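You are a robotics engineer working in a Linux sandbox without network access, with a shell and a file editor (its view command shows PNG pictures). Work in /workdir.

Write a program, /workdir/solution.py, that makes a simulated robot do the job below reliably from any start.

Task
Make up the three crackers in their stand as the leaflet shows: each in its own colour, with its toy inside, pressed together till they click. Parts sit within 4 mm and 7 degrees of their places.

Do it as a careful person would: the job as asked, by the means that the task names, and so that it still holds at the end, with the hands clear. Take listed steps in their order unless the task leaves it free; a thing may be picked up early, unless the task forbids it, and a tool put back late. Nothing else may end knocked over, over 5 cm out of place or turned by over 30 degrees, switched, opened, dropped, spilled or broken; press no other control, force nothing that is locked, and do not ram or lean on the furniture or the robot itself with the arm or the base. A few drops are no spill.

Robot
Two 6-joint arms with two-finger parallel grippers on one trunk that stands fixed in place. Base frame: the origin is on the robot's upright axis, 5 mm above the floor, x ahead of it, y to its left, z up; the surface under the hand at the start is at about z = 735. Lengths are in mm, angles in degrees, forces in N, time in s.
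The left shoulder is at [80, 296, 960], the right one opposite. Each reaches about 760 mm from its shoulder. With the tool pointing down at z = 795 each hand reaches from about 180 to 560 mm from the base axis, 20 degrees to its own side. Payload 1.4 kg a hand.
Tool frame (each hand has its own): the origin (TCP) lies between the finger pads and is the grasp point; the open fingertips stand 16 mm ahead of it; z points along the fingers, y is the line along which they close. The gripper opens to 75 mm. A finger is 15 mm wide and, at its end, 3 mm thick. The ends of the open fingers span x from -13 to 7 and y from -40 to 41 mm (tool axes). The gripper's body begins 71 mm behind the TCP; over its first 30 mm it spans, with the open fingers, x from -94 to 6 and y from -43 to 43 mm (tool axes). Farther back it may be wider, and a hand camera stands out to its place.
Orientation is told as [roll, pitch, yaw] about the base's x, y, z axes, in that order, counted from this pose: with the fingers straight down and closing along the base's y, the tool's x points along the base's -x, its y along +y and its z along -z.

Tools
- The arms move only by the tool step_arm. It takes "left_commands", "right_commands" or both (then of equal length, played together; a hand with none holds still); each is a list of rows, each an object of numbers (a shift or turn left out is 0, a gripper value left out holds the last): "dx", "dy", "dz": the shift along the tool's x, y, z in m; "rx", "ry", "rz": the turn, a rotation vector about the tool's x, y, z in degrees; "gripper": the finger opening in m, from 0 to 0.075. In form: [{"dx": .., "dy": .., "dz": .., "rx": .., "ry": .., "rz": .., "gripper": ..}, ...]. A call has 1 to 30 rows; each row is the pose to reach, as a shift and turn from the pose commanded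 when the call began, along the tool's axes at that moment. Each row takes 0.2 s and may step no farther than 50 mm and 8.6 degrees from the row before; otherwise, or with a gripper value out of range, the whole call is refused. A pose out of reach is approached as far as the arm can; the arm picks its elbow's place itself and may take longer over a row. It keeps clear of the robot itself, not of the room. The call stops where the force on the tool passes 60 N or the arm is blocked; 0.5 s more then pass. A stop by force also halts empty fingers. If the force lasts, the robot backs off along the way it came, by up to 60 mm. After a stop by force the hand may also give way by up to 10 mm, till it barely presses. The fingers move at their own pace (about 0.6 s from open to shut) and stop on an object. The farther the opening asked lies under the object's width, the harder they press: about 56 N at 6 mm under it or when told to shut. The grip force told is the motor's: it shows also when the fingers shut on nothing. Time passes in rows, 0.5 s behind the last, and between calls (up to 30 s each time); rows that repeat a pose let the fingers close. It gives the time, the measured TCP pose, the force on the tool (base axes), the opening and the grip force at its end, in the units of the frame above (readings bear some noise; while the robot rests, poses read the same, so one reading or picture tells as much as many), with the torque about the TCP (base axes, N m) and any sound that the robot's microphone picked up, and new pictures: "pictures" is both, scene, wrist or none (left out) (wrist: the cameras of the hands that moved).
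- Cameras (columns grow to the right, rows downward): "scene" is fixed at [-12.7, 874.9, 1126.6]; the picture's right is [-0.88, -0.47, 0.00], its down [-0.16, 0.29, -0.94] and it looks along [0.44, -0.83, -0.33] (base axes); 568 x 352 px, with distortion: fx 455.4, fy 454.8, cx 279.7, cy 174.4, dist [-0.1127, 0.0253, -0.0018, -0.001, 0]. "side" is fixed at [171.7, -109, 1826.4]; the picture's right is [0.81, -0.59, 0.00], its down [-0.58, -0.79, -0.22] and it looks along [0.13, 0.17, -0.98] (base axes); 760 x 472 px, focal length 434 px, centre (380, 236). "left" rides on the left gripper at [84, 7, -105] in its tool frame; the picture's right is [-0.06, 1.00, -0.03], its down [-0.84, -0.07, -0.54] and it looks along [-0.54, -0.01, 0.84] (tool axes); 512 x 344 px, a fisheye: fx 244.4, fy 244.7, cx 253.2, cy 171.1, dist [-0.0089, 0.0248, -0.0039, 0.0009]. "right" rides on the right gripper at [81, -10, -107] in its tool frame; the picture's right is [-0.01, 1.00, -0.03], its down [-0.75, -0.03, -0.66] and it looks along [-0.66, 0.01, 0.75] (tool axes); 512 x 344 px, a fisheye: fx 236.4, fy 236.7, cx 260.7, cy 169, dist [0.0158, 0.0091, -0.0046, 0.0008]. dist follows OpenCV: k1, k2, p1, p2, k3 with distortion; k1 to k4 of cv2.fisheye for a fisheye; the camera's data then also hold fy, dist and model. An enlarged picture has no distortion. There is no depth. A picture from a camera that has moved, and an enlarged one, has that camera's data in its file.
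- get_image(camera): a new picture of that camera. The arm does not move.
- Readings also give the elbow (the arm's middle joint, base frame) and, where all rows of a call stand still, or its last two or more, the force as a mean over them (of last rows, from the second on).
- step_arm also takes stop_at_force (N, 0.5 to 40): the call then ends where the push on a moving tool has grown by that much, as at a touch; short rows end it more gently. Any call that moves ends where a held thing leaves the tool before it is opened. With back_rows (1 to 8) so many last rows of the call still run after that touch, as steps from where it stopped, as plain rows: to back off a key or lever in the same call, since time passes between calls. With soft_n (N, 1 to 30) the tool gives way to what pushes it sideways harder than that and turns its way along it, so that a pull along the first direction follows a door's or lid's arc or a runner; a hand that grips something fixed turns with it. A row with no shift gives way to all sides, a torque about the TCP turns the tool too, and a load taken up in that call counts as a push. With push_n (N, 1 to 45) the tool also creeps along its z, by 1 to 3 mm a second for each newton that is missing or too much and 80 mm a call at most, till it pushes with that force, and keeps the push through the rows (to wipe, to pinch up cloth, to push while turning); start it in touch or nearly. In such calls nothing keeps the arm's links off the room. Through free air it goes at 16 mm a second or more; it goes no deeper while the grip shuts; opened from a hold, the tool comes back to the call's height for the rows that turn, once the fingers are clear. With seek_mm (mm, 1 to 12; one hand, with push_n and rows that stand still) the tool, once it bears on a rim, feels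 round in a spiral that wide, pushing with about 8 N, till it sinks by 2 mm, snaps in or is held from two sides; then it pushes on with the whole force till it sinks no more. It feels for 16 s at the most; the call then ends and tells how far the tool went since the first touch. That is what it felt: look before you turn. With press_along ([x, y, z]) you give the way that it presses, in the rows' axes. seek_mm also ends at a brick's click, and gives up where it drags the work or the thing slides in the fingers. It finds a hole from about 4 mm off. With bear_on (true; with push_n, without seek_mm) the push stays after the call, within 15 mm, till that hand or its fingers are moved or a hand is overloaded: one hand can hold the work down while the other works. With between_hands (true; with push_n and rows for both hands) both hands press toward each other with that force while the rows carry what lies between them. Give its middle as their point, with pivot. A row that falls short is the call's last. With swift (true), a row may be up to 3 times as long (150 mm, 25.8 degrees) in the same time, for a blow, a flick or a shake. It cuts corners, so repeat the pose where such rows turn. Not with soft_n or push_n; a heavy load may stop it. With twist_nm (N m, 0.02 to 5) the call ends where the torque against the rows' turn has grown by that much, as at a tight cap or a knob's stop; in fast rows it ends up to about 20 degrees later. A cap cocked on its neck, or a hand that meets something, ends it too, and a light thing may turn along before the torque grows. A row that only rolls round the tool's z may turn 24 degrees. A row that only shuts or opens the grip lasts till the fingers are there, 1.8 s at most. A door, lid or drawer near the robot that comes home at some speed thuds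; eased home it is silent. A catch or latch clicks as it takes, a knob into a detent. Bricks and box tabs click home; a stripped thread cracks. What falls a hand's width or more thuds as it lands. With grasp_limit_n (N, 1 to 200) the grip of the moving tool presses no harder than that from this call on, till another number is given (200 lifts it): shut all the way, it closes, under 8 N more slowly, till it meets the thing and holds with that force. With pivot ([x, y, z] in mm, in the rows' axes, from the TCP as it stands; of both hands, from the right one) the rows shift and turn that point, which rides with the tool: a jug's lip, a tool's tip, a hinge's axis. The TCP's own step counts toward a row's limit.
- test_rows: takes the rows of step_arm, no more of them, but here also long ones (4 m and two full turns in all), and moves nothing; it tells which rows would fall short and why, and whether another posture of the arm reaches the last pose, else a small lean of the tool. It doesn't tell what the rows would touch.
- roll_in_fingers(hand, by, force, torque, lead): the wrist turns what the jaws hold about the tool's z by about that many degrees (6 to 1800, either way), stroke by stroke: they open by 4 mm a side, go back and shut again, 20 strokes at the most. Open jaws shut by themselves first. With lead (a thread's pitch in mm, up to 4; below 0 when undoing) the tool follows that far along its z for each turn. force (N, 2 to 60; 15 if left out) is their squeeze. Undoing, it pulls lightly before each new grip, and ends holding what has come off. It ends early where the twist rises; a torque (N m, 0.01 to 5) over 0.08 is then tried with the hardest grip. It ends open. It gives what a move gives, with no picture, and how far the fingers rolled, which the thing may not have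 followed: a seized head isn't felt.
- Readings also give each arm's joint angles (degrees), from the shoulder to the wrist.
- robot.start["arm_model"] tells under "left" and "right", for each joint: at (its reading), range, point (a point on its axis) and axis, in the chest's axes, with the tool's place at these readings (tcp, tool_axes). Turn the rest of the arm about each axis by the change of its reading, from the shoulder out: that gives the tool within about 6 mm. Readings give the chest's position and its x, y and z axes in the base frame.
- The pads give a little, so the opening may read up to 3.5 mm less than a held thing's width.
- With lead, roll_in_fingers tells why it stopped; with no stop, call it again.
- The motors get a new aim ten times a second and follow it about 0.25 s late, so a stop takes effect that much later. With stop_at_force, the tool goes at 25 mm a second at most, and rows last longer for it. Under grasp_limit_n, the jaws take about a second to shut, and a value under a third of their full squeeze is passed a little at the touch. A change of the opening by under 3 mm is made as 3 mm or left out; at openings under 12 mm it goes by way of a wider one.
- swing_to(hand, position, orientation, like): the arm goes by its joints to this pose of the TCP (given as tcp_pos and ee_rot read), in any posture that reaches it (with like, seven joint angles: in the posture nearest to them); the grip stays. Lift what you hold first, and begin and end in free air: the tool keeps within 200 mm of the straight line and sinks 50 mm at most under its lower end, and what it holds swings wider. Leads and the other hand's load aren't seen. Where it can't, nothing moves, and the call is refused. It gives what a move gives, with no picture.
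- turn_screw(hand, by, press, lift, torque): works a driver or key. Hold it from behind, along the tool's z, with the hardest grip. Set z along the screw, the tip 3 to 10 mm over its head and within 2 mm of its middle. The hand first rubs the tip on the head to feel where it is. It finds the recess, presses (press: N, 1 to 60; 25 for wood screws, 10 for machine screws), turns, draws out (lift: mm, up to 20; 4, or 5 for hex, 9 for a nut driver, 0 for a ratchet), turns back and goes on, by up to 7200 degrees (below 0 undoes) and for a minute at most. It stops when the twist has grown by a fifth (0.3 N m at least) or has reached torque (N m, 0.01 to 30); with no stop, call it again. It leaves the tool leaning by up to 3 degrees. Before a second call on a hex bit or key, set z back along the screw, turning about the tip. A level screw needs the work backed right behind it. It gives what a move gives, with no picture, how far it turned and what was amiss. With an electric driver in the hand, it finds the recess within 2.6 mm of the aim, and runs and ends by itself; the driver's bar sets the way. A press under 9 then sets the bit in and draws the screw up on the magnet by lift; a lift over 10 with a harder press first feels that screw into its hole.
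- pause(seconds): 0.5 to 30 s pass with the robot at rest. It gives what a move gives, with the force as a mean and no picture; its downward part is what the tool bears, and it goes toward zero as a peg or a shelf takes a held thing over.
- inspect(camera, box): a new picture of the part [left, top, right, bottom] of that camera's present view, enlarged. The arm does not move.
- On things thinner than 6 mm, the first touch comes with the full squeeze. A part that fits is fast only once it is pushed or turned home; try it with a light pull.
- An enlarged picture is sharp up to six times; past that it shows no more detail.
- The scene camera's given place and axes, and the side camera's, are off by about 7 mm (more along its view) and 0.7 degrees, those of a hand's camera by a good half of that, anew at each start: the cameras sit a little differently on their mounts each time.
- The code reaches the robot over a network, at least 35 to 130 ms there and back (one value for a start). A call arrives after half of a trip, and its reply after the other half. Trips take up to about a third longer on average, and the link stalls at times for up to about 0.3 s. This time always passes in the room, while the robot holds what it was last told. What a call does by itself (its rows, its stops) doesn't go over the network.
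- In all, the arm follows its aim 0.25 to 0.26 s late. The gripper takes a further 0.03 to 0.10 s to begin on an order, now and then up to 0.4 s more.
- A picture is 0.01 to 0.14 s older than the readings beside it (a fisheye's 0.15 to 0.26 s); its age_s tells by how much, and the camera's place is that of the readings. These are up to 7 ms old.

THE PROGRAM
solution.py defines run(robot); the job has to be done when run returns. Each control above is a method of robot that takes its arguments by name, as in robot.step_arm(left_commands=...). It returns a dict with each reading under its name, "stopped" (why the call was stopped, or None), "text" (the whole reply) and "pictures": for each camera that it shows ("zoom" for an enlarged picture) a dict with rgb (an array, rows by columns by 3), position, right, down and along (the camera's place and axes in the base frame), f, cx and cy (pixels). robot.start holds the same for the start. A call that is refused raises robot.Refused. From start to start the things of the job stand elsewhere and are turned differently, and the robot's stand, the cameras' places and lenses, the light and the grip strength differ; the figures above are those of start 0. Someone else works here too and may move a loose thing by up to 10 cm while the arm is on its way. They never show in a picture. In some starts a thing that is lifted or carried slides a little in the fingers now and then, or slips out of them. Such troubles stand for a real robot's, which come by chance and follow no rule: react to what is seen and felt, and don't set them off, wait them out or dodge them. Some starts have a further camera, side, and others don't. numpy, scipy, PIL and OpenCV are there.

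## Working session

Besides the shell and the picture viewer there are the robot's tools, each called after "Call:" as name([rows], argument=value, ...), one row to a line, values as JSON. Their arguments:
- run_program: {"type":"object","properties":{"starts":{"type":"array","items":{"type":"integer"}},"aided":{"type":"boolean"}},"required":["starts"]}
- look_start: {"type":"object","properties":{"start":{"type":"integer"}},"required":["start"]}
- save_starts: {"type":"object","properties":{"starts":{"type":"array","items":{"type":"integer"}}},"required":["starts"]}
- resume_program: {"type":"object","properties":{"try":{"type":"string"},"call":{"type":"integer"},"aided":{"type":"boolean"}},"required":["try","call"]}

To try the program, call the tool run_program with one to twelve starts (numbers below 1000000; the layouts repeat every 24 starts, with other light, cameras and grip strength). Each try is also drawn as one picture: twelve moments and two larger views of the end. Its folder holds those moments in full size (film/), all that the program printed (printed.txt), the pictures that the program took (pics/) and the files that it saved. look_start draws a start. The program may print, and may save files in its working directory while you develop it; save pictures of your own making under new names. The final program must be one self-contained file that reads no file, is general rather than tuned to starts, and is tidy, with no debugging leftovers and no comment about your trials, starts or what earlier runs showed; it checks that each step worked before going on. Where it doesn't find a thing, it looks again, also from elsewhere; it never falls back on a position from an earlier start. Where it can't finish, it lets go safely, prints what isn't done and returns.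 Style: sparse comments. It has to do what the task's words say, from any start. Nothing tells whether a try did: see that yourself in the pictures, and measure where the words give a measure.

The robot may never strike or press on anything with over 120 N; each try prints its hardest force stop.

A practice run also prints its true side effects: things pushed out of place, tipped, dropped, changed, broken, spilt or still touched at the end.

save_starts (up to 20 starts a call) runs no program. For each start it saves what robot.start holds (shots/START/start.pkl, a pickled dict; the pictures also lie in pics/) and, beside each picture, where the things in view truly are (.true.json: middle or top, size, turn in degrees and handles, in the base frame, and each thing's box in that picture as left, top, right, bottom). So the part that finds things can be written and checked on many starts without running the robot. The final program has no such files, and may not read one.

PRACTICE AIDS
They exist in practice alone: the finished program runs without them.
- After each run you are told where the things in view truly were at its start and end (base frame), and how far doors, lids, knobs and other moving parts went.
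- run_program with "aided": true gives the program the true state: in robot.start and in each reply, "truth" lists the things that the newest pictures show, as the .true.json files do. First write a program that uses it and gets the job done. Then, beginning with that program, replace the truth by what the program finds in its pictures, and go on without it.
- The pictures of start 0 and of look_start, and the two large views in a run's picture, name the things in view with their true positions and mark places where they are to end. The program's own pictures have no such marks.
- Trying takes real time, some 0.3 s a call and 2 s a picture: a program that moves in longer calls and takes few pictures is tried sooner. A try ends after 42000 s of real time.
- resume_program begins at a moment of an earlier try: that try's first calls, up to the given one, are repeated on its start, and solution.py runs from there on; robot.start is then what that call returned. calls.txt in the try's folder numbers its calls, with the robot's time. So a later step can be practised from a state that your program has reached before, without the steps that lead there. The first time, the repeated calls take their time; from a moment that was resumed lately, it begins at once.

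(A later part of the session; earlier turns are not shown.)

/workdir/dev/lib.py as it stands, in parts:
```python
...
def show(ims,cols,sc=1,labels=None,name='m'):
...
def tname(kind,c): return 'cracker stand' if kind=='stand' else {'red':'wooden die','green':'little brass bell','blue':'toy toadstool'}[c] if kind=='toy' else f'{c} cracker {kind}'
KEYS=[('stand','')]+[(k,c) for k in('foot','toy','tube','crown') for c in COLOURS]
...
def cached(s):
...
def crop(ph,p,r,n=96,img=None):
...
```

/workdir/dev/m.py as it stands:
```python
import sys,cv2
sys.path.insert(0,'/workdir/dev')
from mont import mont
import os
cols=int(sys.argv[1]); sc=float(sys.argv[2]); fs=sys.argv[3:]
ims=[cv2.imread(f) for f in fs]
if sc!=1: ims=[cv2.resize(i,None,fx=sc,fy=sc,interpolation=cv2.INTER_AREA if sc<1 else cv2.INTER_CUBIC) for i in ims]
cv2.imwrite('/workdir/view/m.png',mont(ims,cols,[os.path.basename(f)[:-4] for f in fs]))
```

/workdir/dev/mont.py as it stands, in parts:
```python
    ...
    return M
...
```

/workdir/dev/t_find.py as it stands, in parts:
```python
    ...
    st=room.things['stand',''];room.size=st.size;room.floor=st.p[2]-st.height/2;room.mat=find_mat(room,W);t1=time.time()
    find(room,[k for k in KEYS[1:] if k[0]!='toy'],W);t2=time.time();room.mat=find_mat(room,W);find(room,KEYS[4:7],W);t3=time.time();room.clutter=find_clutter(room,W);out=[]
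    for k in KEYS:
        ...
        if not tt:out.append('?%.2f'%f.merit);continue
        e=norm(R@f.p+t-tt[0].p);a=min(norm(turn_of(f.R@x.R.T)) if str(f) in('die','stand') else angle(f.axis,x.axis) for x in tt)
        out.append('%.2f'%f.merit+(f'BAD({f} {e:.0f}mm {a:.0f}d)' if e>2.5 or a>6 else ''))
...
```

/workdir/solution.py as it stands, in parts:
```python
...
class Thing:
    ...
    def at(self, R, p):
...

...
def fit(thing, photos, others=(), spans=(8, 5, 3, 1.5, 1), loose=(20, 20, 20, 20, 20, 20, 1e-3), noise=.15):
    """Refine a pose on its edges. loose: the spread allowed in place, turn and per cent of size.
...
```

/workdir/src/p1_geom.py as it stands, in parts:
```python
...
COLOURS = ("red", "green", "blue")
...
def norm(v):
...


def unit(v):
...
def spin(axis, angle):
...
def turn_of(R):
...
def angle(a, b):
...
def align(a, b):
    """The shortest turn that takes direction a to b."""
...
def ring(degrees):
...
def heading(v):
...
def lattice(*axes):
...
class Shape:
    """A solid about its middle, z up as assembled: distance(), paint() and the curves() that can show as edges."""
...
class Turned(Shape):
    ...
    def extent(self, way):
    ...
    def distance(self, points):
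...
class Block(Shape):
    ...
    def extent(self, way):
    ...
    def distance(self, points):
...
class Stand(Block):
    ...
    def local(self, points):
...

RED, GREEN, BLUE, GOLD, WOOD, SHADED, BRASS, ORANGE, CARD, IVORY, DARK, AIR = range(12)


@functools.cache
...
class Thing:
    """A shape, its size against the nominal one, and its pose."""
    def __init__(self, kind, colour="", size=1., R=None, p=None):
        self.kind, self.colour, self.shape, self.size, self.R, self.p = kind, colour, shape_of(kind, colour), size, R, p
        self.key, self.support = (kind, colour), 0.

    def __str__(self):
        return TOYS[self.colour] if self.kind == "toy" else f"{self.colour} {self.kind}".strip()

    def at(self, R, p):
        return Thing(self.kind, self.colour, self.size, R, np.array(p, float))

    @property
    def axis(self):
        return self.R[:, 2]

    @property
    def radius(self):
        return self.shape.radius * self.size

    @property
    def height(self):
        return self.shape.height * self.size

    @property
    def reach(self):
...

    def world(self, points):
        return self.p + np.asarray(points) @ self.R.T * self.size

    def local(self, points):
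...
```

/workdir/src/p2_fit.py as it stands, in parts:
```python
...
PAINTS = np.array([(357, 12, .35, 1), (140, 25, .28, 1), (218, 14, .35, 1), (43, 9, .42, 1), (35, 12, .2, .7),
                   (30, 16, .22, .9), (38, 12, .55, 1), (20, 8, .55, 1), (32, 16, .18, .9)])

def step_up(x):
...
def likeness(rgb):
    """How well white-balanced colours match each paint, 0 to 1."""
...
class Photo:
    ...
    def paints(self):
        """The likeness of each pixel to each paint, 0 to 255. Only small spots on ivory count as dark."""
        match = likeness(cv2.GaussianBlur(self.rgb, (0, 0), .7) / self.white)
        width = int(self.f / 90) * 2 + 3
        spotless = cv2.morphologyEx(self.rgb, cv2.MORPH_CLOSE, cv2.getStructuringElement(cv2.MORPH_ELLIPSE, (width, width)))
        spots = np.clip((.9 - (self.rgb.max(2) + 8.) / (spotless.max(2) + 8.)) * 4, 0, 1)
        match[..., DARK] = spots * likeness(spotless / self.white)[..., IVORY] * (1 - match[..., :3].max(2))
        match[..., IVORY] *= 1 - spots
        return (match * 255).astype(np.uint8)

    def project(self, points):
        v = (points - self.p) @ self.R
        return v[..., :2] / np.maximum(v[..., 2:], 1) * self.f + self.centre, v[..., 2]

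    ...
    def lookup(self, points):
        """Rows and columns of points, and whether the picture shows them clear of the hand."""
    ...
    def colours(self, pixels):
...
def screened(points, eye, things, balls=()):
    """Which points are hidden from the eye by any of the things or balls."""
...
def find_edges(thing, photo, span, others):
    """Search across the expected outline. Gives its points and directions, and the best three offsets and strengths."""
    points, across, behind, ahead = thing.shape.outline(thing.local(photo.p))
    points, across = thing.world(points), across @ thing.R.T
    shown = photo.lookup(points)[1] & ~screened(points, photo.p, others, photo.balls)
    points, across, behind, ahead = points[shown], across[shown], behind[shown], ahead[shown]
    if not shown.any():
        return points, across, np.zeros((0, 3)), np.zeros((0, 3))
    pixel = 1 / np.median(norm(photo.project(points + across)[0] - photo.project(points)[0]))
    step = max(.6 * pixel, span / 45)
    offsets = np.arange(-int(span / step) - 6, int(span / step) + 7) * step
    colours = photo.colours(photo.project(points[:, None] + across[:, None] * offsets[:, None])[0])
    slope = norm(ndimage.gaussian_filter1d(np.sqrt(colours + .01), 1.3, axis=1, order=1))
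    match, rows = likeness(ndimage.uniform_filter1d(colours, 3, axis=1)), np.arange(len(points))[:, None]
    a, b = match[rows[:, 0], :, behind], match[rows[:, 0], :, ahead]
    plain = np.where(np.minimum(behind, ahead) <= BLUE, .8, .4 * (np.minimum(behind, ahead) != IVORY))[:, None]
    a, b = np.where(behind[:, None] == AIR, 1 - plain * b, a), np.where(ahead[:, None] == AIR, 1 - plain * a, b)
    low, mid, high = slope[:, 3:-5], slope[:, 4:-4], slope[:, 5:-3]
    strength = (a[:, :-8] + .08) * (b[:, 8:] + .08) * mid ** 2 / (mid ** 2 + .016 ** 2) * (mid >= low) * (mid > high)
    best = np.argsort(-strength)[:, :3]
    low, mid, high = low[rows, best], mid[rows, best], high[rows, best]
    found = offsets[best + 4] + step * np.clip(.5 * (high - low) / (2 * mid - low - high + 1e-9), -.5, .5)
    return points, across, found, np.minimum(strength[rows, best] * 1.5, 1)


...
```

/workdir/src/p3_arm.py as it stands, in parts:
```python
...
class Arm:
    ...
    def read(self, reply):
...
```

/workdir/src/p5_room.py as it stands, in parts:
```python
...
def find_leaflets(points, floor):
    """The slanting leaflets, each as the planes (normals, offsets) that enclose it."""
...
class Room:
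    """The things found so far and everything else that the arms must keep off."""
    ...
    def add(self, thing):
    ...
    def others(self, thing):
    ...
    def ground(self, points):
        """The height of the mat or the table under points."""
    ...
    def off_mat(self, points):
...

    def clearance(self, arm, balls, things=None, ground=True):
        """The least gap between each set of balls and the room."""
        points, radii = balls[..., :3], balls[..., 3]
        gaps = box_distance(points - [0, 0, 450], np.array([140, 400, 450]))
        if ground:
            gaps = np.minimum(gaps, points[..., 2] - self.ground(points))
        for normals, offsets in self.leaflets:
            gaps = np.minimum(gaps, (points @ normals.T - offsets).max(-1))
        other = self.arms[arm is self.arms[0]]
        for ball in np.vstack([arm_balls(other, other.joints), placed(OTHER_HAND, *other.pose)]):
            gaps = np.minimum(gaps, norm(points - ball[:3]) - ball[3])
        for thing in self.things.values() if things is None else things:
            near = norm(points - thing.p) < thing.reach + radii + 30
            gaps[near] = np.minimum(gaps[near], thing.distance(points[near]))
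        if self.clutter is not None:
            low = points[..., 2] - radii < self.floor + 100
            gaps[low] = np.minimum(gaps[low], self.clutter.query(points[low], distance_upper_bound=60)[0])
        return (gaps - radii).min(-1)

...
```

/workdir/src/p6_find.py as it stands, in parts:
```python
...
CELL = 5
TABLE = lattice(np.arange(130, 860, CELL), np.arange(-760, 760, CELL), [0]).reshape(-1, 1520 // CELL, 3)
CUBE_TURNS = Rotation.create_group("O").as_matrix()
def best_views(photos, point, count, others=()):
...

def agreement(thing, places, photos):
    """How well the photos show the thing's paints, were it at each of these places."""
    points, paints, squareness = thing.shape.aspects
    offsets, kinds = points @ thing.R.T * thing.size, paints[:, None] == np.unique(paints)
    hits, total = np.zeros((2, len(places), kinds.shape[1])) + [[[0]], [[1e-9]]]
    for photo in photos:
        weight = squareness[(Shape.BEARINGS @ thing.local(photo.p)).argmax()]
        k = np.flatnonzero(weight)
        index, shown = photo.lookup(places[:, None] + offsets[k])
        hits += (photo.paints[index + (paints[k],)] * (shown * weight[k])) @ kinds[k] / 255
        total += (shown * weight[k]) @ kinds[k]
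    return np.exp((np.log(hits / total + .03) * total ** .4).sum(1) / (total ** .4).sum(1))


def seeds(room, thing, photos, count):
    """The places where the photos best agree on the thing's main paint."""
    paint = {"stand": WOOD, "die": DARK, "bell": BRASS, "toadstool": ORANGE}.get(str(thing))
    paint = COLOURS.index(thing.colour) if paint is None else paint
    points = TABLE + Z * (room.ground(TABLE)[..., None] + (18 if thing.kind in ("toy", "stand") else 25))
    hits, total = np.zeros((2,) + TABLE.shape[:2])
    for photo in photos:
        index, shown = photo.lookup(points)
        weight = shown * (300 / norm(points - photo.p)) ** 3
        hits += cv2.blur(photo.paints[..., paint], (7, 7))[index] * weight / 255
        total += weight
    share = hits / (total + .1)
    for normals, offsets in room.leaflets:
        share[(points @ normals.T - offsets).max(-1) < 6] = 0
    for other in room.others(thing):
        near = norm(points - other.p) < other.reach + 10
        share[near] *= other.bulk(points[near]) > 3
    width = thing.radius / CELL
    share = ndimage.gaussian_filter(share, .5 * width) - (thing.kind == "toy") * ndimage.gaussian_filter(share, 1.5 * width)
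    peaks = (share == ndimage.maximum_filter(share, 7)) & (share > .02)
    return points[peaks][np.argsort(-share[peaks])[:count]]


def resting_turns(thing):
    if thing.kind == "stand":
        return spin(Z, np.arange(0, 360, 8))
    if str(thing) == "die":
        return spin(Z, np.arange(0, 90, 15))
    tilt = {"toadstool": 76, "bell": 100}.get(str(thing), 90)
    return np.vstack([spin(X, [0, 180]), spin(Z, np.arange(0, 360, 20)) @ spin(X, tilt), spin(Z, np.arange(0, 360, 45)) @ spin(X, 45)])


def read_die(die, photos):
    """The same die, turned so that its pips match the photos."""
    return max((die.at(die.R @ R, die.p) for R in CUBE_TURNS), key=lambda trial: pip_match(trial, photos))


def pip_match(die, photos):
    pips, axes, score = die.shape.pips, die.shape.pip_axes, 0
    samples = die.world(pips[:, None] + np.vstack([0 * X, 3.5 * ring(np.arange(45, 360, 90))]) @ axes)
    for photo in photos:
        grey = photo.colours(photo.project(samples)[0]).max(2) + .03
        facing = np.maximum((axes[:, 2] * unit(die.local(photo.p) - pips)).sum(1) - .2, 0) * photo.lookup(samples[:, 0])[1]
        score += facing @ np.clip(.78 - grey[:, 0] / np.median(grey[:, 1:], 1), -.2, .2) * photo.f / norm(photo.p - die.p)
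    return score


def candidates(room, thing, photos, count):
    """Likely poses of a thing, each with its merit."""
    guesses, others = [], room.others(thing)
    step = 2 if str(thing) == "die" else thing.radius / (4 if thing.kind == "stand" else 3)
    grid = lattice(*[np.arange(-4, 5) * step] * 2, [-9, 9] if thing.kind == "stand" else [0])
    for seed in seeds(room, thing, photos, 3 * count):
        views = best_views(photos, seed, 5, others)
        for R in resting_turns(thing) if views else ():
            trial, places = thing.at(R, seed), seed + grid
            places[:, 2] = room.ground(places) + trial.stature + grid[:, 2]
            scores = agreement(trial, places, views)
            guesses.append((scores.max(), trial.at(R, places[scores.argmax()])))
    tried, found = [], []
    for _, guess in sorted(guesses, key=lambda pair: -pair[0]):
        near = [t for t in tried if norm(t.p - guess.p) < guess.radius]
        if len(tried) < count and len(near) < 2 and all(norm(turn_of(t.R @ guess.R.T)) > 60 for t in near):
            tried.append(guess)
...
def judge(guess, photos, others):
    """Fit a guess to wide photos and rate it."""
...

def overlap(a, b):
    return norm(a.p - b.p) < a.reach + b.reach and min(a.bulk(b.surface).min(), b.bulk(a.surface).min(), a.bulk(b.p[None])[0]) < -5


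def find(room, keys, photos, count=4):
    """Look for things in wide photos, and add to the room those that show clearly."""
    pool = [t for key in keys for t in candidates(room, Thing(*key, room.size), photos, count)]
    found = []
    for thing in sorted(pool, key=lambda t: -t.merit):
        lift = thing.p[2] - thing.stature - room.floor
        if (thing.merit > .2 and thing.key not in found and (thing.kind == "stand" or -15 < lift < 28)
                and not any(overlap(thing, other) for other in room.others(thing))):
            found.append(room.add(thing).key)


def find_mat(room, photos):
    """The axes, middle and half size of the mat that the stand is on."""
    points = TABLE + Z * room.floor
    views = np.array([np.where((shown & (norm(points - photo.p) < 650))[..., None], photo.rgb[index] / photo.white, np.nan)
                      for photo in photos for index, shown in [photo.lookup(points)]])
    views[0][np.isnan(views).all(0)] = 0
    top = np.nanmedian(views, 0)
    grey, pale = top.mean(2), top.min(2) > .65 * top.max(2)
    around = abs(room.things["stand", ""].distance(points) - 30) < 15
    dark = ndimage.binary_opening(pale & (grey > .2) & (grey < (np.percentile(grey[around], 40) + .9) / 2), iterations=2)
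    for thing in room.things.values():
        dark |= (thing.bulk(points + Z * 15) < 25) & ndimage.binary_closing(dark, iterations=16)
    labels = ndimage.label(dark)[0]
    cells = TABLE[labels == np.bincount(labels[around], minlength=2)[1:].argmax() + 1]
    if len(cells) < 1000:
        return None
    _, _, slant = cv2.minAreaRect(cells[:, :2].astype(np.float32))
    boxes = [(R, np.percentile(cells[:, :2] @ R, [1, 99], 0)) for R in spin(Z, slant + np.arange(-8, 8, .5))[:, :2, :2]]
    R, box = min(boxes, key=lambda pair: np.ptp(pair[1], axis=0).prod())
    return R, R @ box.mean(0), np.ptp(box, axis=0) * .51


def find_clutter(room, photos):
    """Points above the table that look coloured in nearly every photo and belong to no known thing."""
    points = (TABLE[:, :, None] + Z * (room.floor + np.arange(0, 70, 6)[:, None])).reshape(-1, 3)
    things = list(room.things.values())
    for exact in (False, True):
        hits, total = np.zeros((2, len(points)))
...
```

```bash
cd /workdir && python - <<'E'
import re
s=open('src/p2_fit.py').read()
a=s.index('        """The likeness of each pixel');b=s.index('    def project')
s=s[:a]+'''        """The likeness of each pixel to each paint, 0 to 255. Only small round spots count as dark."""
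        match, shade = likeness(cv2.GaussianBlur(self.rgb, (0, 0), .7) / self.white), np.log(self.rgb.mean(2) + 25)
        spots = 0
        for width in self.f / 255 * np.array([1.1, 1.9]):
            xx, xy, yy = (ndimage.gaussian_filter(shade, width, order) * width ** 2 for order in ((2, 0), (1, 1), (0, 2)))
            spots = np.maximum(spots, (xx + yy) / 2 - 1.15 * np.hypot((xx - yy) / 2, xy))
        match[..., DARK] = np.clip(spots * 45 - .15, 0, 1) * likeness(cv2.blur(self.rgb, (5, 5)) / self.white)[..., IVORY]
        match[..., IVORY] *= (1 - match[..., DARK]) * step_up((shade - cv2.blur(shade, (9, 9))) * 20 + .3)
        return (match * 255).astype(np.uint8)

'''+s[b:]
s=s.replace("plain = np.where(np.minimum(behind, ahead) <= BLUE, .8, .4 * (np.minimum(behind, ahead) != IVORY))[:, None]","plain = np.where(np.isin(np.minimum(behind, ahead), BOLD), .8, .4 * (np.minimum(behind, ahead) != IVORY))[:, None]")
s=s.replace("(20, 8, .55, 1)","(21, 8, .5, 1)").replace("(38, 12, .55, 1)","(40, 12, .5, 1)")
open('src/p2_fit.py','w').write(s)
s=open('src/p1_geom.py').read()
s=s.replace("DARK, AIR = range(12)\n","DARK, AIR = range(12)\nBOLD = RED, GREEN, BLUE, BRASS, ORANGE\n").replace("self.key, self.support = (kind, colour), 0.","self.key, self.support, self.merit = (kind, colour), 0., 0.")
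open('src/p1_geom.py','w').write(s)
s=open('src/p6_find.py').read()
a=s.index('def agreement');b=s.index('def seeds')
s=s[:a]+'''def main_paint(thing):
    special = {"stand": WOOD, "die": DARK, "bell": BRASS, "toadstool": ORANGE}
    return special[str(thing)] if str(thing) in special else COLOURS.index(thing.colour)


def agreement(thing, places, photos):
    """How well the photos show the thing's paints, and nothing like it round about, were it at each of these places."""
    points, paints, squareness = thing.shape.aspects
    offsets, kinds = points @ thing.R.T * thing.size, paints[:, None] == np.unique(paints)
    hits, total = np.zeros((2, len(places), kinds.shape[1])) + [[[0]], [[1e-9]]]
    halo = 0
    for photo in photos:
        eye = unit(thing.local(photo.p))
        weight = squareness[(Shape.BEARINGS @ eye).argmax()]
        k = np.flatnonzero(weight)
        index, shown = photo.lookup(places[:, None] + offsets[k])
        hits += (photo.paints[index + (paints[k],)] * (shown * weight[k])) @ kinds[k] / 255
        total += (shown * weight[k]) @ kinds[k]
        around = [way * (thing.shape.extent(way) + 4) for way in ring(np.arange(0, 360, 36)) @ align(Z, eye).T]
        index, shown = photo.lookup(places[:, None] + thing.world(around) - thing.p)
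        halo += (photo.paints[index + (main_paint(thing),)] * shown).mean(1) / 255 / len(photos)
    return np.exp((np.log(hits / total + .03) * total ** .4).sum(1) / (total ** .4).sum(1)) * (1 - halo) ** 2


'''+s[b:]
s=s.replace('''    paint = {"stand": WOOD, "die": DARK, "bell": BRASS, "toadstool": ORANGE}.get(str(thing))
    paint = COLOURS.index(thing.colour) if paint is None else paint
''','''    paint = main_paint(thing)
''')
s=s.replace("    share = hits / (total + .1)\n","    share = hits / (total + .1) * room.nearness(points)\n")
a=s.index('def find_mat');b=s.index('def find_clutter')
s=s[:a]+'''def find_mat(room, photos):
    """The axes, middle and half size of the grey mat that the stand is on."""
    stand, points = room.things["stand", ""], TABLE + Z * room.floor
    views = np.array([np.where((shown & (norm(points - photo.p) < 650))[..., None], photo.rgb[index] / photo.white, np.nan)
                      for photo in photos for index, shown in [photo.lookup(points)]])
    views[views.min(3) < .65 * views.max(3)] = np.nan
    known = (~np.isnan(views[..., 0])).sum(0) > 1
    grey = np.ones(known.shape)
    grey[known] = np.nanmedian(views.mean(3)[:, known], 0)
    dark = np.percentile(grey[known & (abs(stand.distance(points) - 50) < 25)], 40)
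    light = np.percentile(grey[known & (stand.distance(points) < 400)], 80)
    votes = np.clip(((dark + light) / 2 - grey) / (light - dark + 1e-3) * 4, -1, 1) * known * (grey > .5 * dark)
    axes, best = [np.arange(-n, n + 1) * CELL for n in (150, 60)], (0, None)
    for R in spin(Z, np.arange(50, 130, 1.))[:, :2, :2]:
        cells = (stand.p[:2] + lattice(*axes) @ R.T - TABLE[0, 0, :2]) / CELL
        sums = ndimage.map_coordinates(votes, cells.T, order=1).reshape(len(axes[0]), -1).cumsum(0).cumsum(1)
        for i, j in itertools.product(range(138, 156), range(52, 60)):
            boxes = sums[i:, j:] - sums[:-i, j:] - sums[i:, :-j] + sums[:-i, :-j]
            if boxes.max() > best[0]:
                a, b = np.unravel_index(boxes.argmax(), boxes.shape)
                half = np.array([i, j]) * CELL / 2
                best = boxes.max(), (R, stand.p[:2] + R @ (np.array([axes[0][a], axes[1][b]]) + half + CELL / 2), half)
    return best[1]


'''+s[b:]
s=s.replace('''    for thing in sorted(pool, key=lambda t: -t.merit):''','''    for thing in sorted(pool, key=lambda t: -t.merit * room.nearness(t.p)):''')
open('src/p6_find.py','w').write(s)
s=open('src/p5_room.py').read()
s=s.replace('''    def clearance(self''','''    def nearness(self, points):
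        """1 on the mat and less away from it, where other work lies about."""
        return 1. if self.mat is None else 1 / (1 + (np.maximum(self.off_mat(points), 0) / 220) ** 2)

    def clearance(self''')
open('src/p5_room.py','w').write(s)
E
cd dev; cat > t_diag.py <<'E'
from lib import *
ks=[KEYS[int(i)] for i in sys.argv[1].split(',')]
for s in map(int,sys.argv[2:]):
    arms,P,W,T,pts,true=cached(s);room=Room(arms);room.leaflets=find_leaflets(pts,room.floor)
    st=room.add(judge(true(KEYS[0])[0],W,[]));room.size=st.size;room.floor=st.p[2]-st.height/2;t0=time.time();room.mat=find_mat(room,W);b=T['cracker board']
    out=[f'{time.time()-t0:.1f}s',str((room.mat[1]+(np.array(T['cracker stand']['centre'])-st.p)[:2]-b['centre'][:2]).round()),str((room.mat[2]*2-b['size'][:2]).round())]
    if ks[0][0]=='toy':
        for k in KEYS[1:]:
            if k[0]!='toy' and true(k):room.add(max([judge(t,W,[]) for t in true(k)],key=lambda t:t.merit))
    for k in ks:
        if not true(k):continue
        tj=max([judge(t,W,room.others(t)) for t in true(k)],key=lambda t:t.merit);th=Thing(*k,room.size)
        sd=seeds(room,th,W,30);r=np.flatnonzero(norm(sd-tj.p)<th.reach);C=candidates(room,th,W,4)
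        good=[c for c in C if norm(c.p-tj.p)<4 and angle(c.axis,tj.axis)<15];bad=[c for c in C if c not in good]
        out.append(f'| {str(th)[:9]} T{tj.support:.2f}*{tj.merit/(tj.support+1e-9):.2f} a{min(angle(tj.axis,t.axis) for t in true(k)):.0f} #{r[0] if len(r) else None} g{good[0].merit if good else 0:.2f} b{bad[0].merit if bad else 0:.2f}'+('n' if bad and norm(bad[0].p-tj.p)<25 else ''))
    print(s,' '.join(out),flush=True)
E
cat > two.sh <<'E'
#!/bin/bash
python "$@" 0 1 2 3 5 6 > /tmp/o1 2>&1 & python "$@" 7 8 9 10 11 36 > /tmp/o2 2>&1; wait; cat /tmp/o1 /tmp/o2
E
chmod +x two.sh; time ./two.sh t_diag.py 4,5,6
```

```text
0 0.6s [-2. -3.] [3. 0.] | die T0.82*0.80 a4 #3 g0.64 b0.16 | bell T0.65*0.53 a6 #2 g0.00 b0.31 | toadstool T0.74*0.47 a6 #0 g0.00 b0.43n
1 0.6s [-1.  8.] [15.  4.] | die T0.87*0.79 a4 #0 g0.67 b0.17 | bell T0.77*0.66 a1 #0 g0.49 b0.46n | toadstool T0.67*0.54 a1 #0 g0.00 b0.28n
2 0.6s [-5.  2.] [2. 5.] | die T0.86*0.77 a1 #3 g0.68 b0.07 | bell T0.90*0.70 a1 #0 g0.64 b0.35n | toadstool T0.90*0.69 a1 #0 g0.70 b0.40n
3 0.6s [-1.  5.] [10.  4.] | die T0.79*0.74 a1 #0 g0.57 b0.18n | bell T0.88*0.72 a2 #0 g0.62 b0.49n | toadstool T0.91*0.62 a2 #0 g0.00 b0.42n
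5 0.6s [-3.  2.] [2. 1.] | die T0.80*0.80 a1 #None g0.00 b0.39n | bell T0.95*0.73 a2 #0 g0.74 b0.44n | toadstool T0.85*0.54 a3 #0 g0.00 b0.35n
6 0.6s [-0.  3.] [8. 2.] | die T0.74*0.70 a3 #3 g0.00 b0.19n | bell T0.92*0.77 a1 #0 g0.70 b0.39n | toadstool T0.82*0.62 a1 #0 g0.00 b0.39n
7 0.6s [-4. -5.] [6. 1.] | die T0.84*0.70 a3 #None g0.00 b0.13n | bell T0.79*0.53 a2 #3 g0.00 b0.32 | toadstool T0.79*0.60 a3 #0 g0.00 b0.47n
8 0.6s [-2. -2.] [4. 2.] | die T0.82*0.73 a2 #0 g0.00 b0.41n | bell T0.77*0.63 a0 #3 g0.00 b0.55 | toadstool T0.75*0.53 a1 #0 g0.43 b0.30n
9 0.6s [-1.  1.] [-1.  0.] | die T0.78*0.55 a2 #4 g0.00 b0.31n | bell T0.79*0.51 a2 #1 g0.00 b0.31 | toadstool T0.47*0.50 a6 #0 g0.25 b0.15
10 0.6s [110. 335.] [56. 17.] | die T0.88*0.88 a2 #3 g0.00 b0.47n | bell T0.99*0.72 a1 #0 g0.00 b0.57 | toadstool T0.89*0.51 a1 #0 g0.00 b0.32n
11 0.6s [-2.  7.] [9. 1.] | die T0.76*0.70 a2 #1 g0.55 b0.32n | bell T0.87*0.65 a3 #1 g0.00 b0.60 | toadstool T0.87*0.41 a5 #0 g0.00 b0.32n
36 0.6s [2. 4.] [10.  2.] | die T0.74*0.73 a2 #1 g0.00 b0.37n | bell T0.95*0.69 a1 #0 g0.65 b0.34 | toadstool T0.72*0.32 a4 #0 g0.00 b0.35n
real	1m19.125s
user	2m34.830s
sys	0m0.926s
```

```bash
cd /workdir && python - <<'E'
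s=open('src/p6_find.py').read()
a=s.index('def resting_turns');b=s.index('def overlap')
s=s[:a]+'''def resting_turns(thing):
    """Orientations to try, in groups: upright, lying, and odd ones."""
    if thing.kind == "stand":
        return [spin(Z, np.arange(0, 360, 8))]
    if str(thing) == "die":
        return [np.vstack([spin(Z, np.arange(0, 180, 18)) @ align(up, Z) for up in (Z, X, Y, -Y, -Z)])]
    tilt = {"toadstool": 76, "bell": 100}.get(str(thing), 90)
    odd = [spin(Z, np.arange(0, 360, 45)) @ spin(X, lean) for lean in (45, 130)] + [spin(X, [180])]
    return [spin(X, [0]), spin(Z, np.arange(0, 360, 20)) @ spin(X, tilt), np.vstack(odd)]


def read_die(die, photos, others=()):
    """The same die, turned so that its pips match the photos."""
    normals = np.vstack([np.eye(3), -np.eye(3)])
    faces = np.array([lattice(*[np.linspace(-7.5, 7.5, 10)] * 2, [die.shape.radius]) @ align(Z, n).T for n in normals])
    shades = np.zeros(faces.shape[:2])
    for photo in photos:
        points = die.world(faces)
        shown = photo.lookup(points)[1] & ~screened(points.reshape(-1, 3), photo.p, others, photo.balls).reshape(6, -1)
        grey = photo.colours(photo.project(points)[0]).mean(2)
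        grey = (grey - (grey * shown).sum(1, keepdims=True) / (shown.sum(1, keepdims=True) + 1e-9)) * shown
        facing = np.maximum(normals @ unit(die.local(photo.p)) - .25, 0) * shown.mean(1)
        shades += unit(grey) * facing[:, None] * photo.f / norm(photo.p - die.p)
    pips = np.exp(-(norm((faces @ CUBE_TURNS[:, None])[..., None, :] - die.shape.pips).min(-1) / 2.3) ** 2)
    return die.at(die.R @ CUBE_TURNS[(unit(pips - pips.mean(2, keepdims=True)) * shades).sum((1, 2)).argmin()], die.p)


def candidates(room, thing, photos, count):
    """Likely poses of a thing, each with its merit."""
    sites, others = [], room.others(thing)
    step = 2.2 if str(thing) == "die" else thing.radius / (4 if thing.kind == "stand" else 3)
    grid = lattice(*[np.arange(-4, 5) * step] * 2, [-9, 9] if thing.kind == "stand" else [0])

    def best_guess(turns, seed, views):
        guesses = []
        for R in turns:
            trial, places = thing.at(R, seed), seed + grid
            places[:, 2] = room.ground(places) + trial.stature + grid[:, 2]
            scores = agreement(trial, places, views)
            trial.p, trial.merit = places[scores.argmax()], scores.max() * room.nearness(seed)
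            guesses.append(trial)
        return max(guesses, key=lambda t: t.merit)

    for seed in seeds(room, thing, photos, 3 * count):
        views = best_views(photos, seed, 5, others)
        if views:
            sites.append(sorted((best_guess(turns, seed, views) for turns in resting_turns(thing)), key=lambda t: -t.merit))
    sites.sort(key=lambda site: -site[0].merit)
    guesses = [guess for site in sites[:count] for guess in site if guess.merit > max(.6 * site[0].merit, .4 * sites[0][0].merit)]
    return sorted((judge(guess, photos, others) for guess in guesses), key=lambda t: -t.merit)


def judge(guess, photos, others):
    """Fit a guess to wide photos and rate it."""
    views = best_views(photos, guess.p, 5, others)
    if not views:
        return guess.at(guess.R, guess.p)
    stand, noise = guess.kind == "stand", max(.2, .3 * norm(views[0].p - guess.p) / views[0].f)
    if str(guess) == "die":
        guess = read_die(fit(guess, views, others, (4, 2), noise=noise), views, others)
    spans = (25, 12, 6, 3) if stand else (6, 3) if guess.kind == "toy" else (12, 6, 3)
    thing = fit(guess, views, others, spans, sizing=5 if stand else 1e-3, noise=noise)
    thing.merit = thing.support * agreement(thing, thing.p[None], views)[0]
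    return thing


'''+s[b:]
s=s.replace("(share > .02)","(share > .005)")
open('src/p6_find.py','w').write(s)
s=open('dev/t_diag.py').read()
s=s.replace("    print(s,' '.join(out)","""        if bad:
            V=best_views(W,bad[0].p,2);cv2.imwrite(f'/tmp/bad{s}_{ks.index(k)}.png',np.hstack([crop(v,bad[0].p,th.reach*2,100) for v in V]))
    print(s,' '.join(out)""")
open('dev/t_diag.py','w').write(s)
E
cd dev; time ./two.sh t_diag.py 4,5,6; python m.py 4 1.2 $(for s in 0 1 2 3 5 6 7 8 9 10 11 36; do echo /tmp/bad${s}_1.png; done);  ./two.sh t_diag.py 10,11,12 | cut -d'|' -f2-
```

```text
0 0.6s [-2. -3.] [3. 0.] | die T0.81*0.81 a2 #3 g0.64 b0.07 | bell T0.65*0.53 a6 #2 g0.36 b0.30 | toadstool T0.74*0.47 a6 #0 g0.39 b0.43n
1 0.6s [-1.  8.] [15.  4.] | die T0.86*0.80 a4 #0 g0.69 b0.11 | bell T0.77*0.66 a1 #0 g0.49 b0.46n | toadstool T0.67*0.54 a1 #0 g0.31 b0.28n
2 0.6s [-5.  2.] [2. 5.] | die T0.86*0.77 a1 #3 g0.67 b0.10 | bell T0.90*0.70 a1 #0 g0.64 b0.35n | toadstool T0.90*0.69 a1 #0 g0.70 b0.40n
3 0.6s [-1.  5.] [10.  4.] | die T0.80*0.71 a0 #0 g0.57 b0.11 | bell T0.88*0.72 a2 #0 g0.62 b0.49n | toadstool T0.91*0.62 a2 #0 g0.57 b0.42n
5 0.6s [-3.  2.] [2. 1.] | die T0.80*0.80 a1 #None g0.00 b0.26n | bell T0.95*0.73 a2 #0 g0.74 b0.44n | toadstool T0.85*0.54 a3 #0 g0.47 b0.35n
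6 0.6s [-0.  3.] [8. 2.] | die T0.74*0.71 a3 #3 g0.00 b0.21n | bell T0.92*0.77 a1 #0 g0.70 b0.39n | toadstool T0.82*0.62 a1 #0 g0.41 b0.39n
7 0.6s [-4. -5.] [6. 1.] | die T0.84*0.70 a3 #None g0.00 b0.23n | bell T0.79*0.53 a2 #3 g0.44 b0.40 | toadstool T0.79*0.60 a3 #0 g0.44 b0.47n
8 0.6s [-2. -2.] [4. 2.] | die T0.82*0.73 a2 #0 g0.00 b0.23n | bell T0.77*0.63 a0 #3 g0.50 b0.55 | toadstool T0.75*0.53 a1 #0 g0.43 b0.30n
9 0.6s [-1.  1.] [-1.  0.] | die T0.78*0.56 a2 #4 g0.52 b0.08 | bell T0.79*0.51 a2 #1 g0.43 b0.31 | toadstool T0.47*0.50 a6 #0 g0.00 b0.23
10 0.6s [110. 335.] [56. 17.] | die T0.87*0.88 a2 #3 g0.00 b0.18 | bell T0.99*0.72 a1 #0 g0.73 b0.44 | toadstool T0.89*0.51 a1 #0 g0.40 b0.32n
11 0.5s [-2.  7.] [9. 1.] | die T0.76*0.72 a2 #1 g0.54 b0.21n | bell T0.87*0.65 a3 #1 g0.58 b0.54 | toadstool T0.87*0.41 a5 #0 g0.35 b0.32n
36 0.6s [2. 4.] [10.  2.] | die T0.74*0.74 a2 #1 g0.55 b0.13 | bell T0.95*0.69 a1 #0 g0.65 b0.39 | toadstool T0.72*0.32 a4 #0 g0.00 b0.35n
 red crown T0.41*0.60 a1 #2 g0.24 b0.17 | green cro T0.43*0.49 a4 #2 g0.22 b0.12 | blue crow T0.42*0.55 a3 #2 g0.23 b0.14
 red crown T0.49*0.67 a3 #2 g0.33 b0.16 | green cro T0.63*0.59 a4 #2 g0.37 b0.09 | blue crow T0.45*0.51 a4 #2 g0.23 b0.09
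 red crown T0.11*0.25 a15 #2 g0.00 b0.52n | green cro T0.63*0.57 a3 #1 g0.36 b0.10n | blue crow T0.52*0.50 a3 #2 g0.26 b0.10
 red crown T0.78*0.72 a2 #1 g0.56 b0.18 | green cro T0.18*0.33 a10 #1 g0.00 b0.50n | blue crow T0.67*0.66 a3 #2 g0.44 b0.12
 red crown T0.69*0.56 a4 #2 g0.39 b0.17 | green cro T0.59*0.44 a1 #2 g0.27 b0.10 | blue crow T0.49*0.45 a3 #2 g0.22 b0.10
 red crown T0.67*0.72 a3 #2 g0.48 b0.14 | green cro T0.67*0.67 a2 #1 g0.48 b0.16 | blue crow T0.62*0.60 a3 #2 g0.41 b0.09
 red crown T0.73*0.77 a3 #1 g0.56 b0.17 | green cro T0.66*0.71 a3 #1 g0.47 b0.16 | blue crow T0.51*0.55 a3 #2 g0.28 b0.10
 red crown T0.71*0.67 a3 #2 g0.46 b0.14 | green cro T0.54*0.57 a3 #2 g0.30 b0.13 | blue crow T0.46*0.41 a3 #2 g0.18 b0.11
 red crown T0.58*0.58 a3 #2 g0.34 b0.13 | green cro T0.43*0.49 a4 #2 g0.21 b0.12 | blue crow T0.07*0.15 a24 #2 g0.00 b0.20n
 red crown T0.65*0.68 a4 #2 g0.45 b0.20 | green cro T0.70*0.52 a2 #2 g0.37 b0.16 | blue crow T0.53*0.58 a3 #2 g0.36 b0.13
 red crown T0.63*0.57 a3 #2 g0.36 b0.18 | green cro T0.48*0.56 a2 #2 g0.28 b0.13 | blue crow T0.41*0.48 a1 #2 g0.18 b0.10
 red crown T0.19*0.39 a37 #1 g0.00 b0.42n | green cro T0.44*0.58 a2 #3 g0.23 b0.12 | blue crow T0.64*0.64 a3 #1 g0.42 b0.17
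real	1m42.237s
user	3m22.086s
sys	0m0.837s
```

View /workdir/view/m.png

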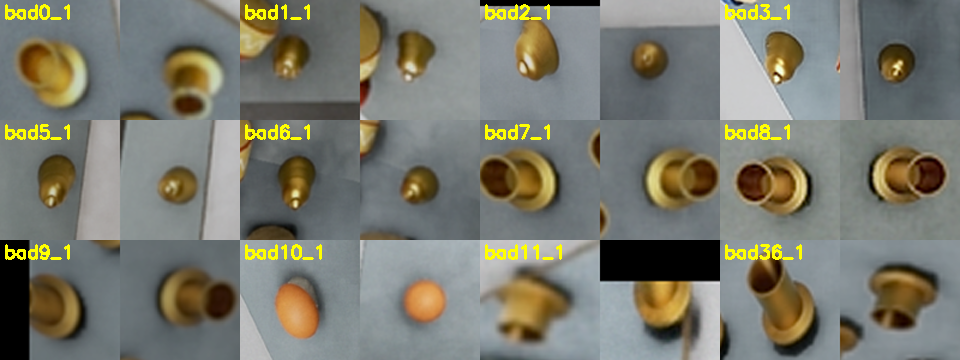

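```bash
cd /workdir/dev && cat > t7.py <<'E'
from lib import *
import lib
ims=[]
for s in (5,6,7,8):
    arms,P,W,T,pts,true=cached(s);room=Room(arms);room.leaflets=find_leaflets(pts,room.floor)
    st=room.add(judge(true(KEYS[0])[0],W,[]));room.size=st.size;room.floor=st.p[2]-st.height/2;room.mat=find_mat(room,W)
    tj=judge(true(KEYS[4])[0],W,[]);th=Thing(*KEYS[4],room.size);sd=seeds(room,th,W,300);i=norm(sd-tj.p).argmin();print(s,i,sd[i]-tj.p,'lift',tj.p[2]-tj.stature-room.ground(tj.p),'yaw',heading(tj.R[:,0]))
    J=lib.judge
    def j(g,*a):
        r=J(g,*a)
        if norm(g.p-tj.p)<30:print('  guess',g.p-tj.p,turn_of(g.R@tj.R.T),g.merit,'->',r.p-tj.p,turn_of(r.R@tj.R.T))
        return r
    lib.judge=j;candidates(room,th,W,4);lib.judge=J
    V=best_views(W,tj.p,5);ims.append(np.hstack([crop(v,tj.p,30,100,im) for v in V for im in(None,np.dstack([v.paints[...,DARK],v.paints[...,DARK],v.paints[...,IVORY]]))]))
cv2.imwrite('/workdir/view/m.png',np.vstack(ims))
E
python t7.py
```

```text
5 3 [-15.71  -3.73   8.24] lift -0.6840715918070828 yaw -155.8137800402771
  guess [-6.91  2.87  0.4 ] [-42.8  115.29 123.94] 0.58711565624068 -> [-0.98  0.8  -0.75] [   0.85  113.46 -124.45]
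6 3 [ -1.48 -16.     6.15] lift 0.43361232154040863 yaw -72.34082606564012
  guess [ 2.92 -9.4  -0.98] [-117.16  -38.86 -129.73] 0.585245740944479 -> [ 0.77 -1.8   0.1 ] [115.55 -61.56  58.09]
7 15 [-12.62 -20.36   7.3 ] lift 0.16279758484154172 yaw 58.68208659295768
8 1 [  2.98 -14.24   6.92] lift 0.05527508720672358 yaw -64.7750120832213
  guess [ 2.98 -9.84 -0.37] [ -2.83  -1.16 172.75] 0.585953815388562 -> [-0.45 -2.64  3.05] [117.29  24.91 128.4 ]
```

View /workdir/view/m.png

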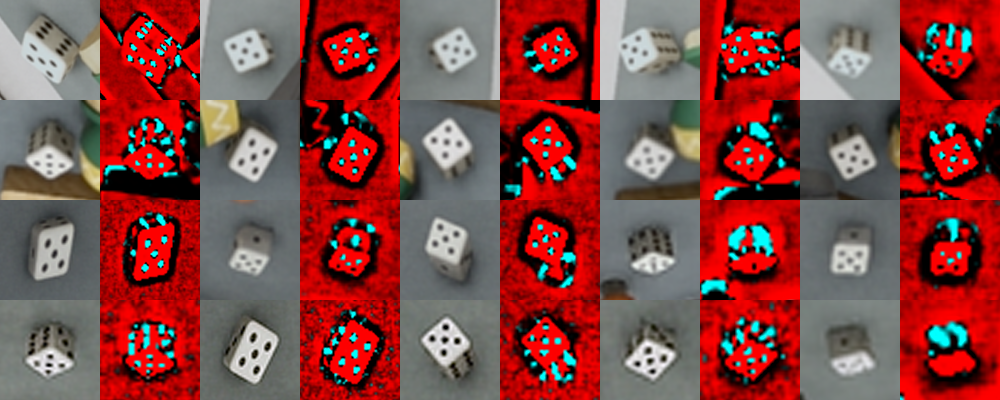

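```bash
cd /workdir && python - <<'E'
s=open('src/p2_fit.py').read()
a=s.index('        match, shade = like');b=s.index('        return (match * 255)')
s=s[:a]+'''        smooth = cv2.GaussianBlur(self.rgb / self.white, (0, 0), .7)
        match, shade = likeness(smooth), np.log(smooth.mean(2) + .1)
        radii = np.round(np.hypot(*np.mgrid[-5:6, -5:6]))
        rings = np.max([cv2.erode(shade, np.uint8(radii == radius)) for radius in (2, 3, 4, 5)], 0)
        spots = np.clip((rings - shade - .025) * 20, 0, 1) * (rings > cv2.blur(shade, (31, 31)) - .2)
        spots = np.maximum(spots, .7 * cv2.dilate(spots, np.uint8(radii <= 1)))
        match[..., DARK] = spots * likeness(cv2.blur(smooth, (5, 5)))[..., IVORY]
        match[..., IVORY] *= (1 - match[..., DARK] ** 2) * step_up((shade - cv2.blur(shade, (9, 9))) * 20 + .6)
'''+s[b:]
open('src/p2_fit.py','w').write(s)
E
cd dev; python t7.py; ./two.sh t_diag.py 4,6 | cut -d'|' -f2-
```

```text
5 0 [-0.71  1.27  8.24] lift -0.6840715918070828 yaw -155.8137800402771
  guess [-0.71 -0.93  0.4 ] [  46.65 -116.61  124.25] 0.6596004789289255 -> [ 0.06 -0.04  0.02] [-0.43 -0.37 -0.19]
6 0 [-1.48 -1.    6.15] lift 0.43361232154040863 yaw -72.34082606564012
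  guess [ 0.72  1.2  -0.98] [-2.32  2.42 90.29] 0.5975634352693234 -> [ 0.01  0.05 -0.04] [ 0.2  -0.22 -0.01]
7 0 [-2.62 -0.36  7.3 ] lift 0.16279758484154172 yaw 58.68208659295768
  guess [-0.42 -0.36 -0.78] [ 0.36  3.33 -4.64] 0.542600400685975 -> [-0.  0.  0.] [ 0.01  0.14 -0.06]
8 0 [-2.02  0.76  6.92] lift 0.05527508720672358 yaw -64.7750120832213
  guess [ 0.18  0.76 -0.37] [-2.04  0.85 82.77] 0.5360463745632792 -> [0.02 0.01 0.  ] [ 0.1  -0.09 -0.03]
 die T0.81*0.72 a2 #0 g0.58 b0.14 | toadstool T0.74*0.48 a6 #0 g0.39 b0.45n
 die T0.86*0.73 a4 #0 g0.63 b0.14 | toadstool T0.67*0.54 a1 #0 g0.31 b0.29n
 die T0.86*0.79 a1 #0 g0.68 b0.10 | toadstool T0.90*0.70 a1 #0 g0.71 b0.42n
 die T0.80*0.77 a0 #0 g0.60 b0.08 | toadstool T0.91*0.62 a2 #0 g0.55 b0.37n
 die T0.80*0.63 a1 #0 g0.50 b0.09 | toadstool T0.85*0.54 a3 #0 g0.48 b0.37n
 die T0.74*0.55 a3 #0 g0.41 b0.15 | toadstool T0.82*0.62 a1 #0 g0.41 b0.40n
 die T0.84*0.60 a3 #0 g0.51 b0.20 | toadstool T0.79*0.59 a3 #0 g0.44 b0.42n
 die T0.82*0.54 a2 #0 g0.44 b0.14 | toadstool T0.75*0.53 a1 #0 g0.44 b0.28n
 die T0.78*0.57 a2 #0 g0.51 b0.12 | toadstool T0.47*0.52 a6 #0 g0.00 b0.23
 die T0.87*0.80 a2 #0 g0.00 b0.16 | toadstool T0.89*0.52 a1 #0 g0.41 b0.31n
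 die T0.76*0.65 a2 #0 g0.49 b0.12 | toadstool T0.87*0.41 a5 #0 g0.33 b0.33n
 die T0.74*0.61 a2 #0 g0.45 b0.12 | toadstool T0.72*0.32 a4 #0 g0.00 b0.25n
```

View /workdir/view/m.png

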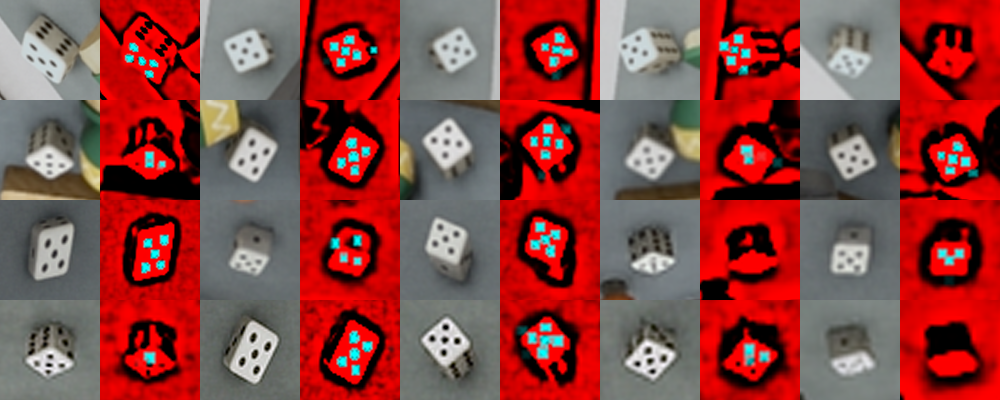

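```bash
cd /workdir/dev && cat > t7.py <<'E'
from lib import *
ims=[]
for s in (10,5,8):
    arms,P,W,T,pts,true=cached(s);room=Room(arms)
    st=stand=room.add(judge(true(KEYS[0])[0],W,[]));room.floor=st.p[2]-st.height/2
    points=TABLE+Z*(room.floor);V=np.array([np.where((sh&(norm(points-p.p)<650))[...,None],p.rgb[i]/p.white,np.nan) for p in W for i,sh in[p.lookup(points)]]);V[0][np.isnan(V).all(0)]=0
    im=np.nanmedian(V,0);ims.append(np.clip(im*200,0,255).astype(np.uint8)[::-1,::-1,::-1].copy());g=im.mean(2)
    print(np.percentile(g[abs(stand.distance(points) - 50) < 25],[20,40,60]),np.percentile(g[stand.distance(points)<400],[50,65,80]),[a.white for a in arms])
show(ims,3,1.3)
E
python t7.py
```

```text
[0.63 0.67 0.7 ] [0.78 0.86 0.96] [array([182.38, 188.52, 190.1 ], dtype=float32), array([192.73, 197.94, 201.33], dtype=float32)]
[0.58 0.61 0.65] [0.75 0.92 0.96] [array([244.81, 232.44, 227.75], dtype=float32), array([244.41, 228.42, 224.17], dtype=float32)]
[0.47 0.5  0.52] [0.7  0.78 0.86] [array([208.86, 212.24, 194.9 ], dtype=float32), array([191.87, 194.4 , 178.73], dtype=float32)]
```

View /workdir/view/m.png

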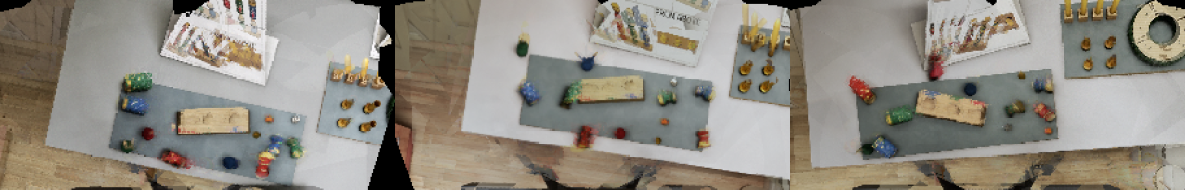

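```bash
cd /workdir && python - <<'E'
s=open('src/p6_find.py').read()
a=s.index('def find_mat');b=s.index('def find_clutter')
s=s[:a]+'''def find_mat(room, photos):
    """The axes, middle and half size of the grey mat that the stand is on, from its edges against the paler table."""
    middle, axes, best = room.things["stand", ""].p, [np.arange(-n, n + 1) * CELL for n in (140, 60)], (0, None)
    points, rise, weight = TABLE + Z * room.floor, np.zeros((2,) + TABLE.shape[:2]), .3
    for photo in photos:
        index, shown = photo.lookup(points)
        colours = photo.rgb[index] / photo.white
        worth = ndimage.binary_erosion(shown & (colours.min(2) > .65 * colours.max(2))) * (400 / norm(points - photo.p)) ** 2
        rise, weight = rise + np.clip(np.gradient(np.log(colours[..., 0] + .1)), -.1, .1) * worth, weight + worth
    for R in spin(Z, np.arange(50, 130, .7))[:, :2, :2]:
        cells = (middle[:2] + lattice(*axes) @ R.T - TABLE[0, 0, :2]) / CELL
        along, across = (R.T @ [ndimage.map_coordinates(r / weight, cells.T, order=1) for r in rise]).reshape(2, len(axes[0]), -1)
        sums = along.cumsum(1) + across.cumsum(0)
        for i, j in itertools.product(range(138, 156), range(52, 60)):
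            boxes = sums[i:, j:] - sums[:-i, j:] - sums[i:, :-j] + sums[:-i, :-j]
            if boxes.max() > best[0]:
                (a, b), half = np.unravel_index(boxes.argmax(), boxes.shape), np.array([i, j]) * CELL / 2
                best = boxes.max(), (R, middle[:2] + R @ (half + [axes[0][a], axes[1][b]]), half)
    return best[1]


'''+s[b:]
s=s.replace("thing.merit > .2 and","thing.merit > .15 and")
s=s.replace('''    tilt = {"toadstool": 76, "bell": 100}.get(str(thing), 90)
''','').replace("@ spin(X, tilt), np.vstack(odd)","@ spin(X, thing.lying), np.vstack(odd)")
s=s.replace("    thing.merit = thing.support * agreement(thing, thing.p[None], views)[0]\n","""    askew = abs(angle(thing.axis, Z) - [0, thing.lying, 180 * (thing.lying == 90)]).min()
    thing.merit = thing.support * agreement(thing, thing.p[None], views)[0] * np.interp(askew, [10, 25], [1, .75])
""")
open('src/p6_find.py','w').write(s)
s=open('src/p1_geom.py').read()
s=s.replace('''    def world(self, points):''','''    @property
    def lying(self):
        """The tilt at which it rests on its side."""
        return {"toadstool": 76, "bell": 100}.get(str(self), 90)

    def world(self, points):''')
open('src/p1_geom.py','w').write(s)
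s=open('dev/t_find.py').read()
s=s.replace("t2=time.time();room.mat=find_mat(room,W);","t2=time.time();")
s=s.replace("else angle(f.axis,x.axis) for x in tt)","else angle(f.axis,x.axis) if T[tname(*k)]['tilt'] in(0,90) else abs(angle(f.axis,Z)-angle(x.axis,Z)) for x in tt)")
open('dev/t_find.py','w').write(s)
E
cd dev; ./two.sh t_find.py; python m.py 4 1 $(for s in 0 1 2 3 5 6 7 8 9 10 11 36; do echo /tmp/top${s}.png; done)
```

```text
0 7+30+8+2s 0.60 0.51 0.46 0.54 0.57 0.35BAD(bell 2mm 6d) 0.47BAD(toadstool 3mm 66d) 0.57 0.38 0.48 0.24 0.21 0.23 | mat [-2. -0.] [3. 5.] 1
1 7+31+8+2s 0.37 0.59 0.35 0.33 0.62 0.49 0.34 0.62 0.16 0.33 0.31 0.36 0.23 | mat [-2. -2.] [ 0. -1.] 1
2 7+28+8+1s 0.50 0.64 0.38 0.46 0.68 0.63 0.70 0.74 0.34 0.29 0.50 0.35 0.26 | mat [ 0. -0.] [2. 0.] 1
3 7+29+7+1s 0.64 0.47 0.39 0.56 0.61 0.62 0.55 0.55 0.34 0.58 0.56 0.51 0.44 | mat [0. 1.] [10.  4.] 1
5 7+31+8+2s 0.45 0.66 0.42 0.48 0.51 0.68 0.46 0.56 0.32 0.35 0.39 0.27 0.22 | mat [-1.  1.] [7. 1.] 1
6 7+34+8+2s 0.56 0.53 0.50 0.36 0.41 0.70 0.41 0.63 0.51 0.45 0.49 0.48 0.41 | mat [-1.  1.] [ 8. -3.] 1
7 8+33+9+1s 0.56 0.67 0.47 0.37 0.51 0.44 0.42BAD(toadstool 1mm 12d) 0.46 0.57 0.35 0.56 0.47 0.27 | mat [-1. -4.] [1. 1.] 1
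8 7+31+9+2s 0.51 0.59 0.39 0.45 0.44 0.50 0.43 0.74 0.50 0.50 0.47 0.31 0.19 | mat [-2.  0.] [ 4. -3.] 2
9 7+31+9+2s 0.37 0.45 0.42 0.30 0.51 0.43 0.22BAD(toadstool 3mm 24d) 0.62 0.49 0.44 0.34 0.21 0.20 | mat [-2.  1.] [4. 0.] 1
10 7+29+8+2s 0.56 0.69 0.49 0.61 0.70 0.72 0.46 0.62 0.45 0.59 0.44 0.37 0.30 | mat [-1.  1.] [1. 2.] 1
11 7+33+8+2s 0.49 0.60 0.52 0.45 0.49 0.58 0.34 0.46 0.38 0.36 0.36 0.31 0.18 | mat [ 4. 23.] [49.  1.] 1
36 7+31+8+2s 0.73 0.81 0.49 0.34 0.45 0.64 0.23BAD(toadstool 2mm 61d) 0.59 0.58 0.51 0.42 0.23 0.42 | mat [-1.  4.] [5. 2.] 1
```

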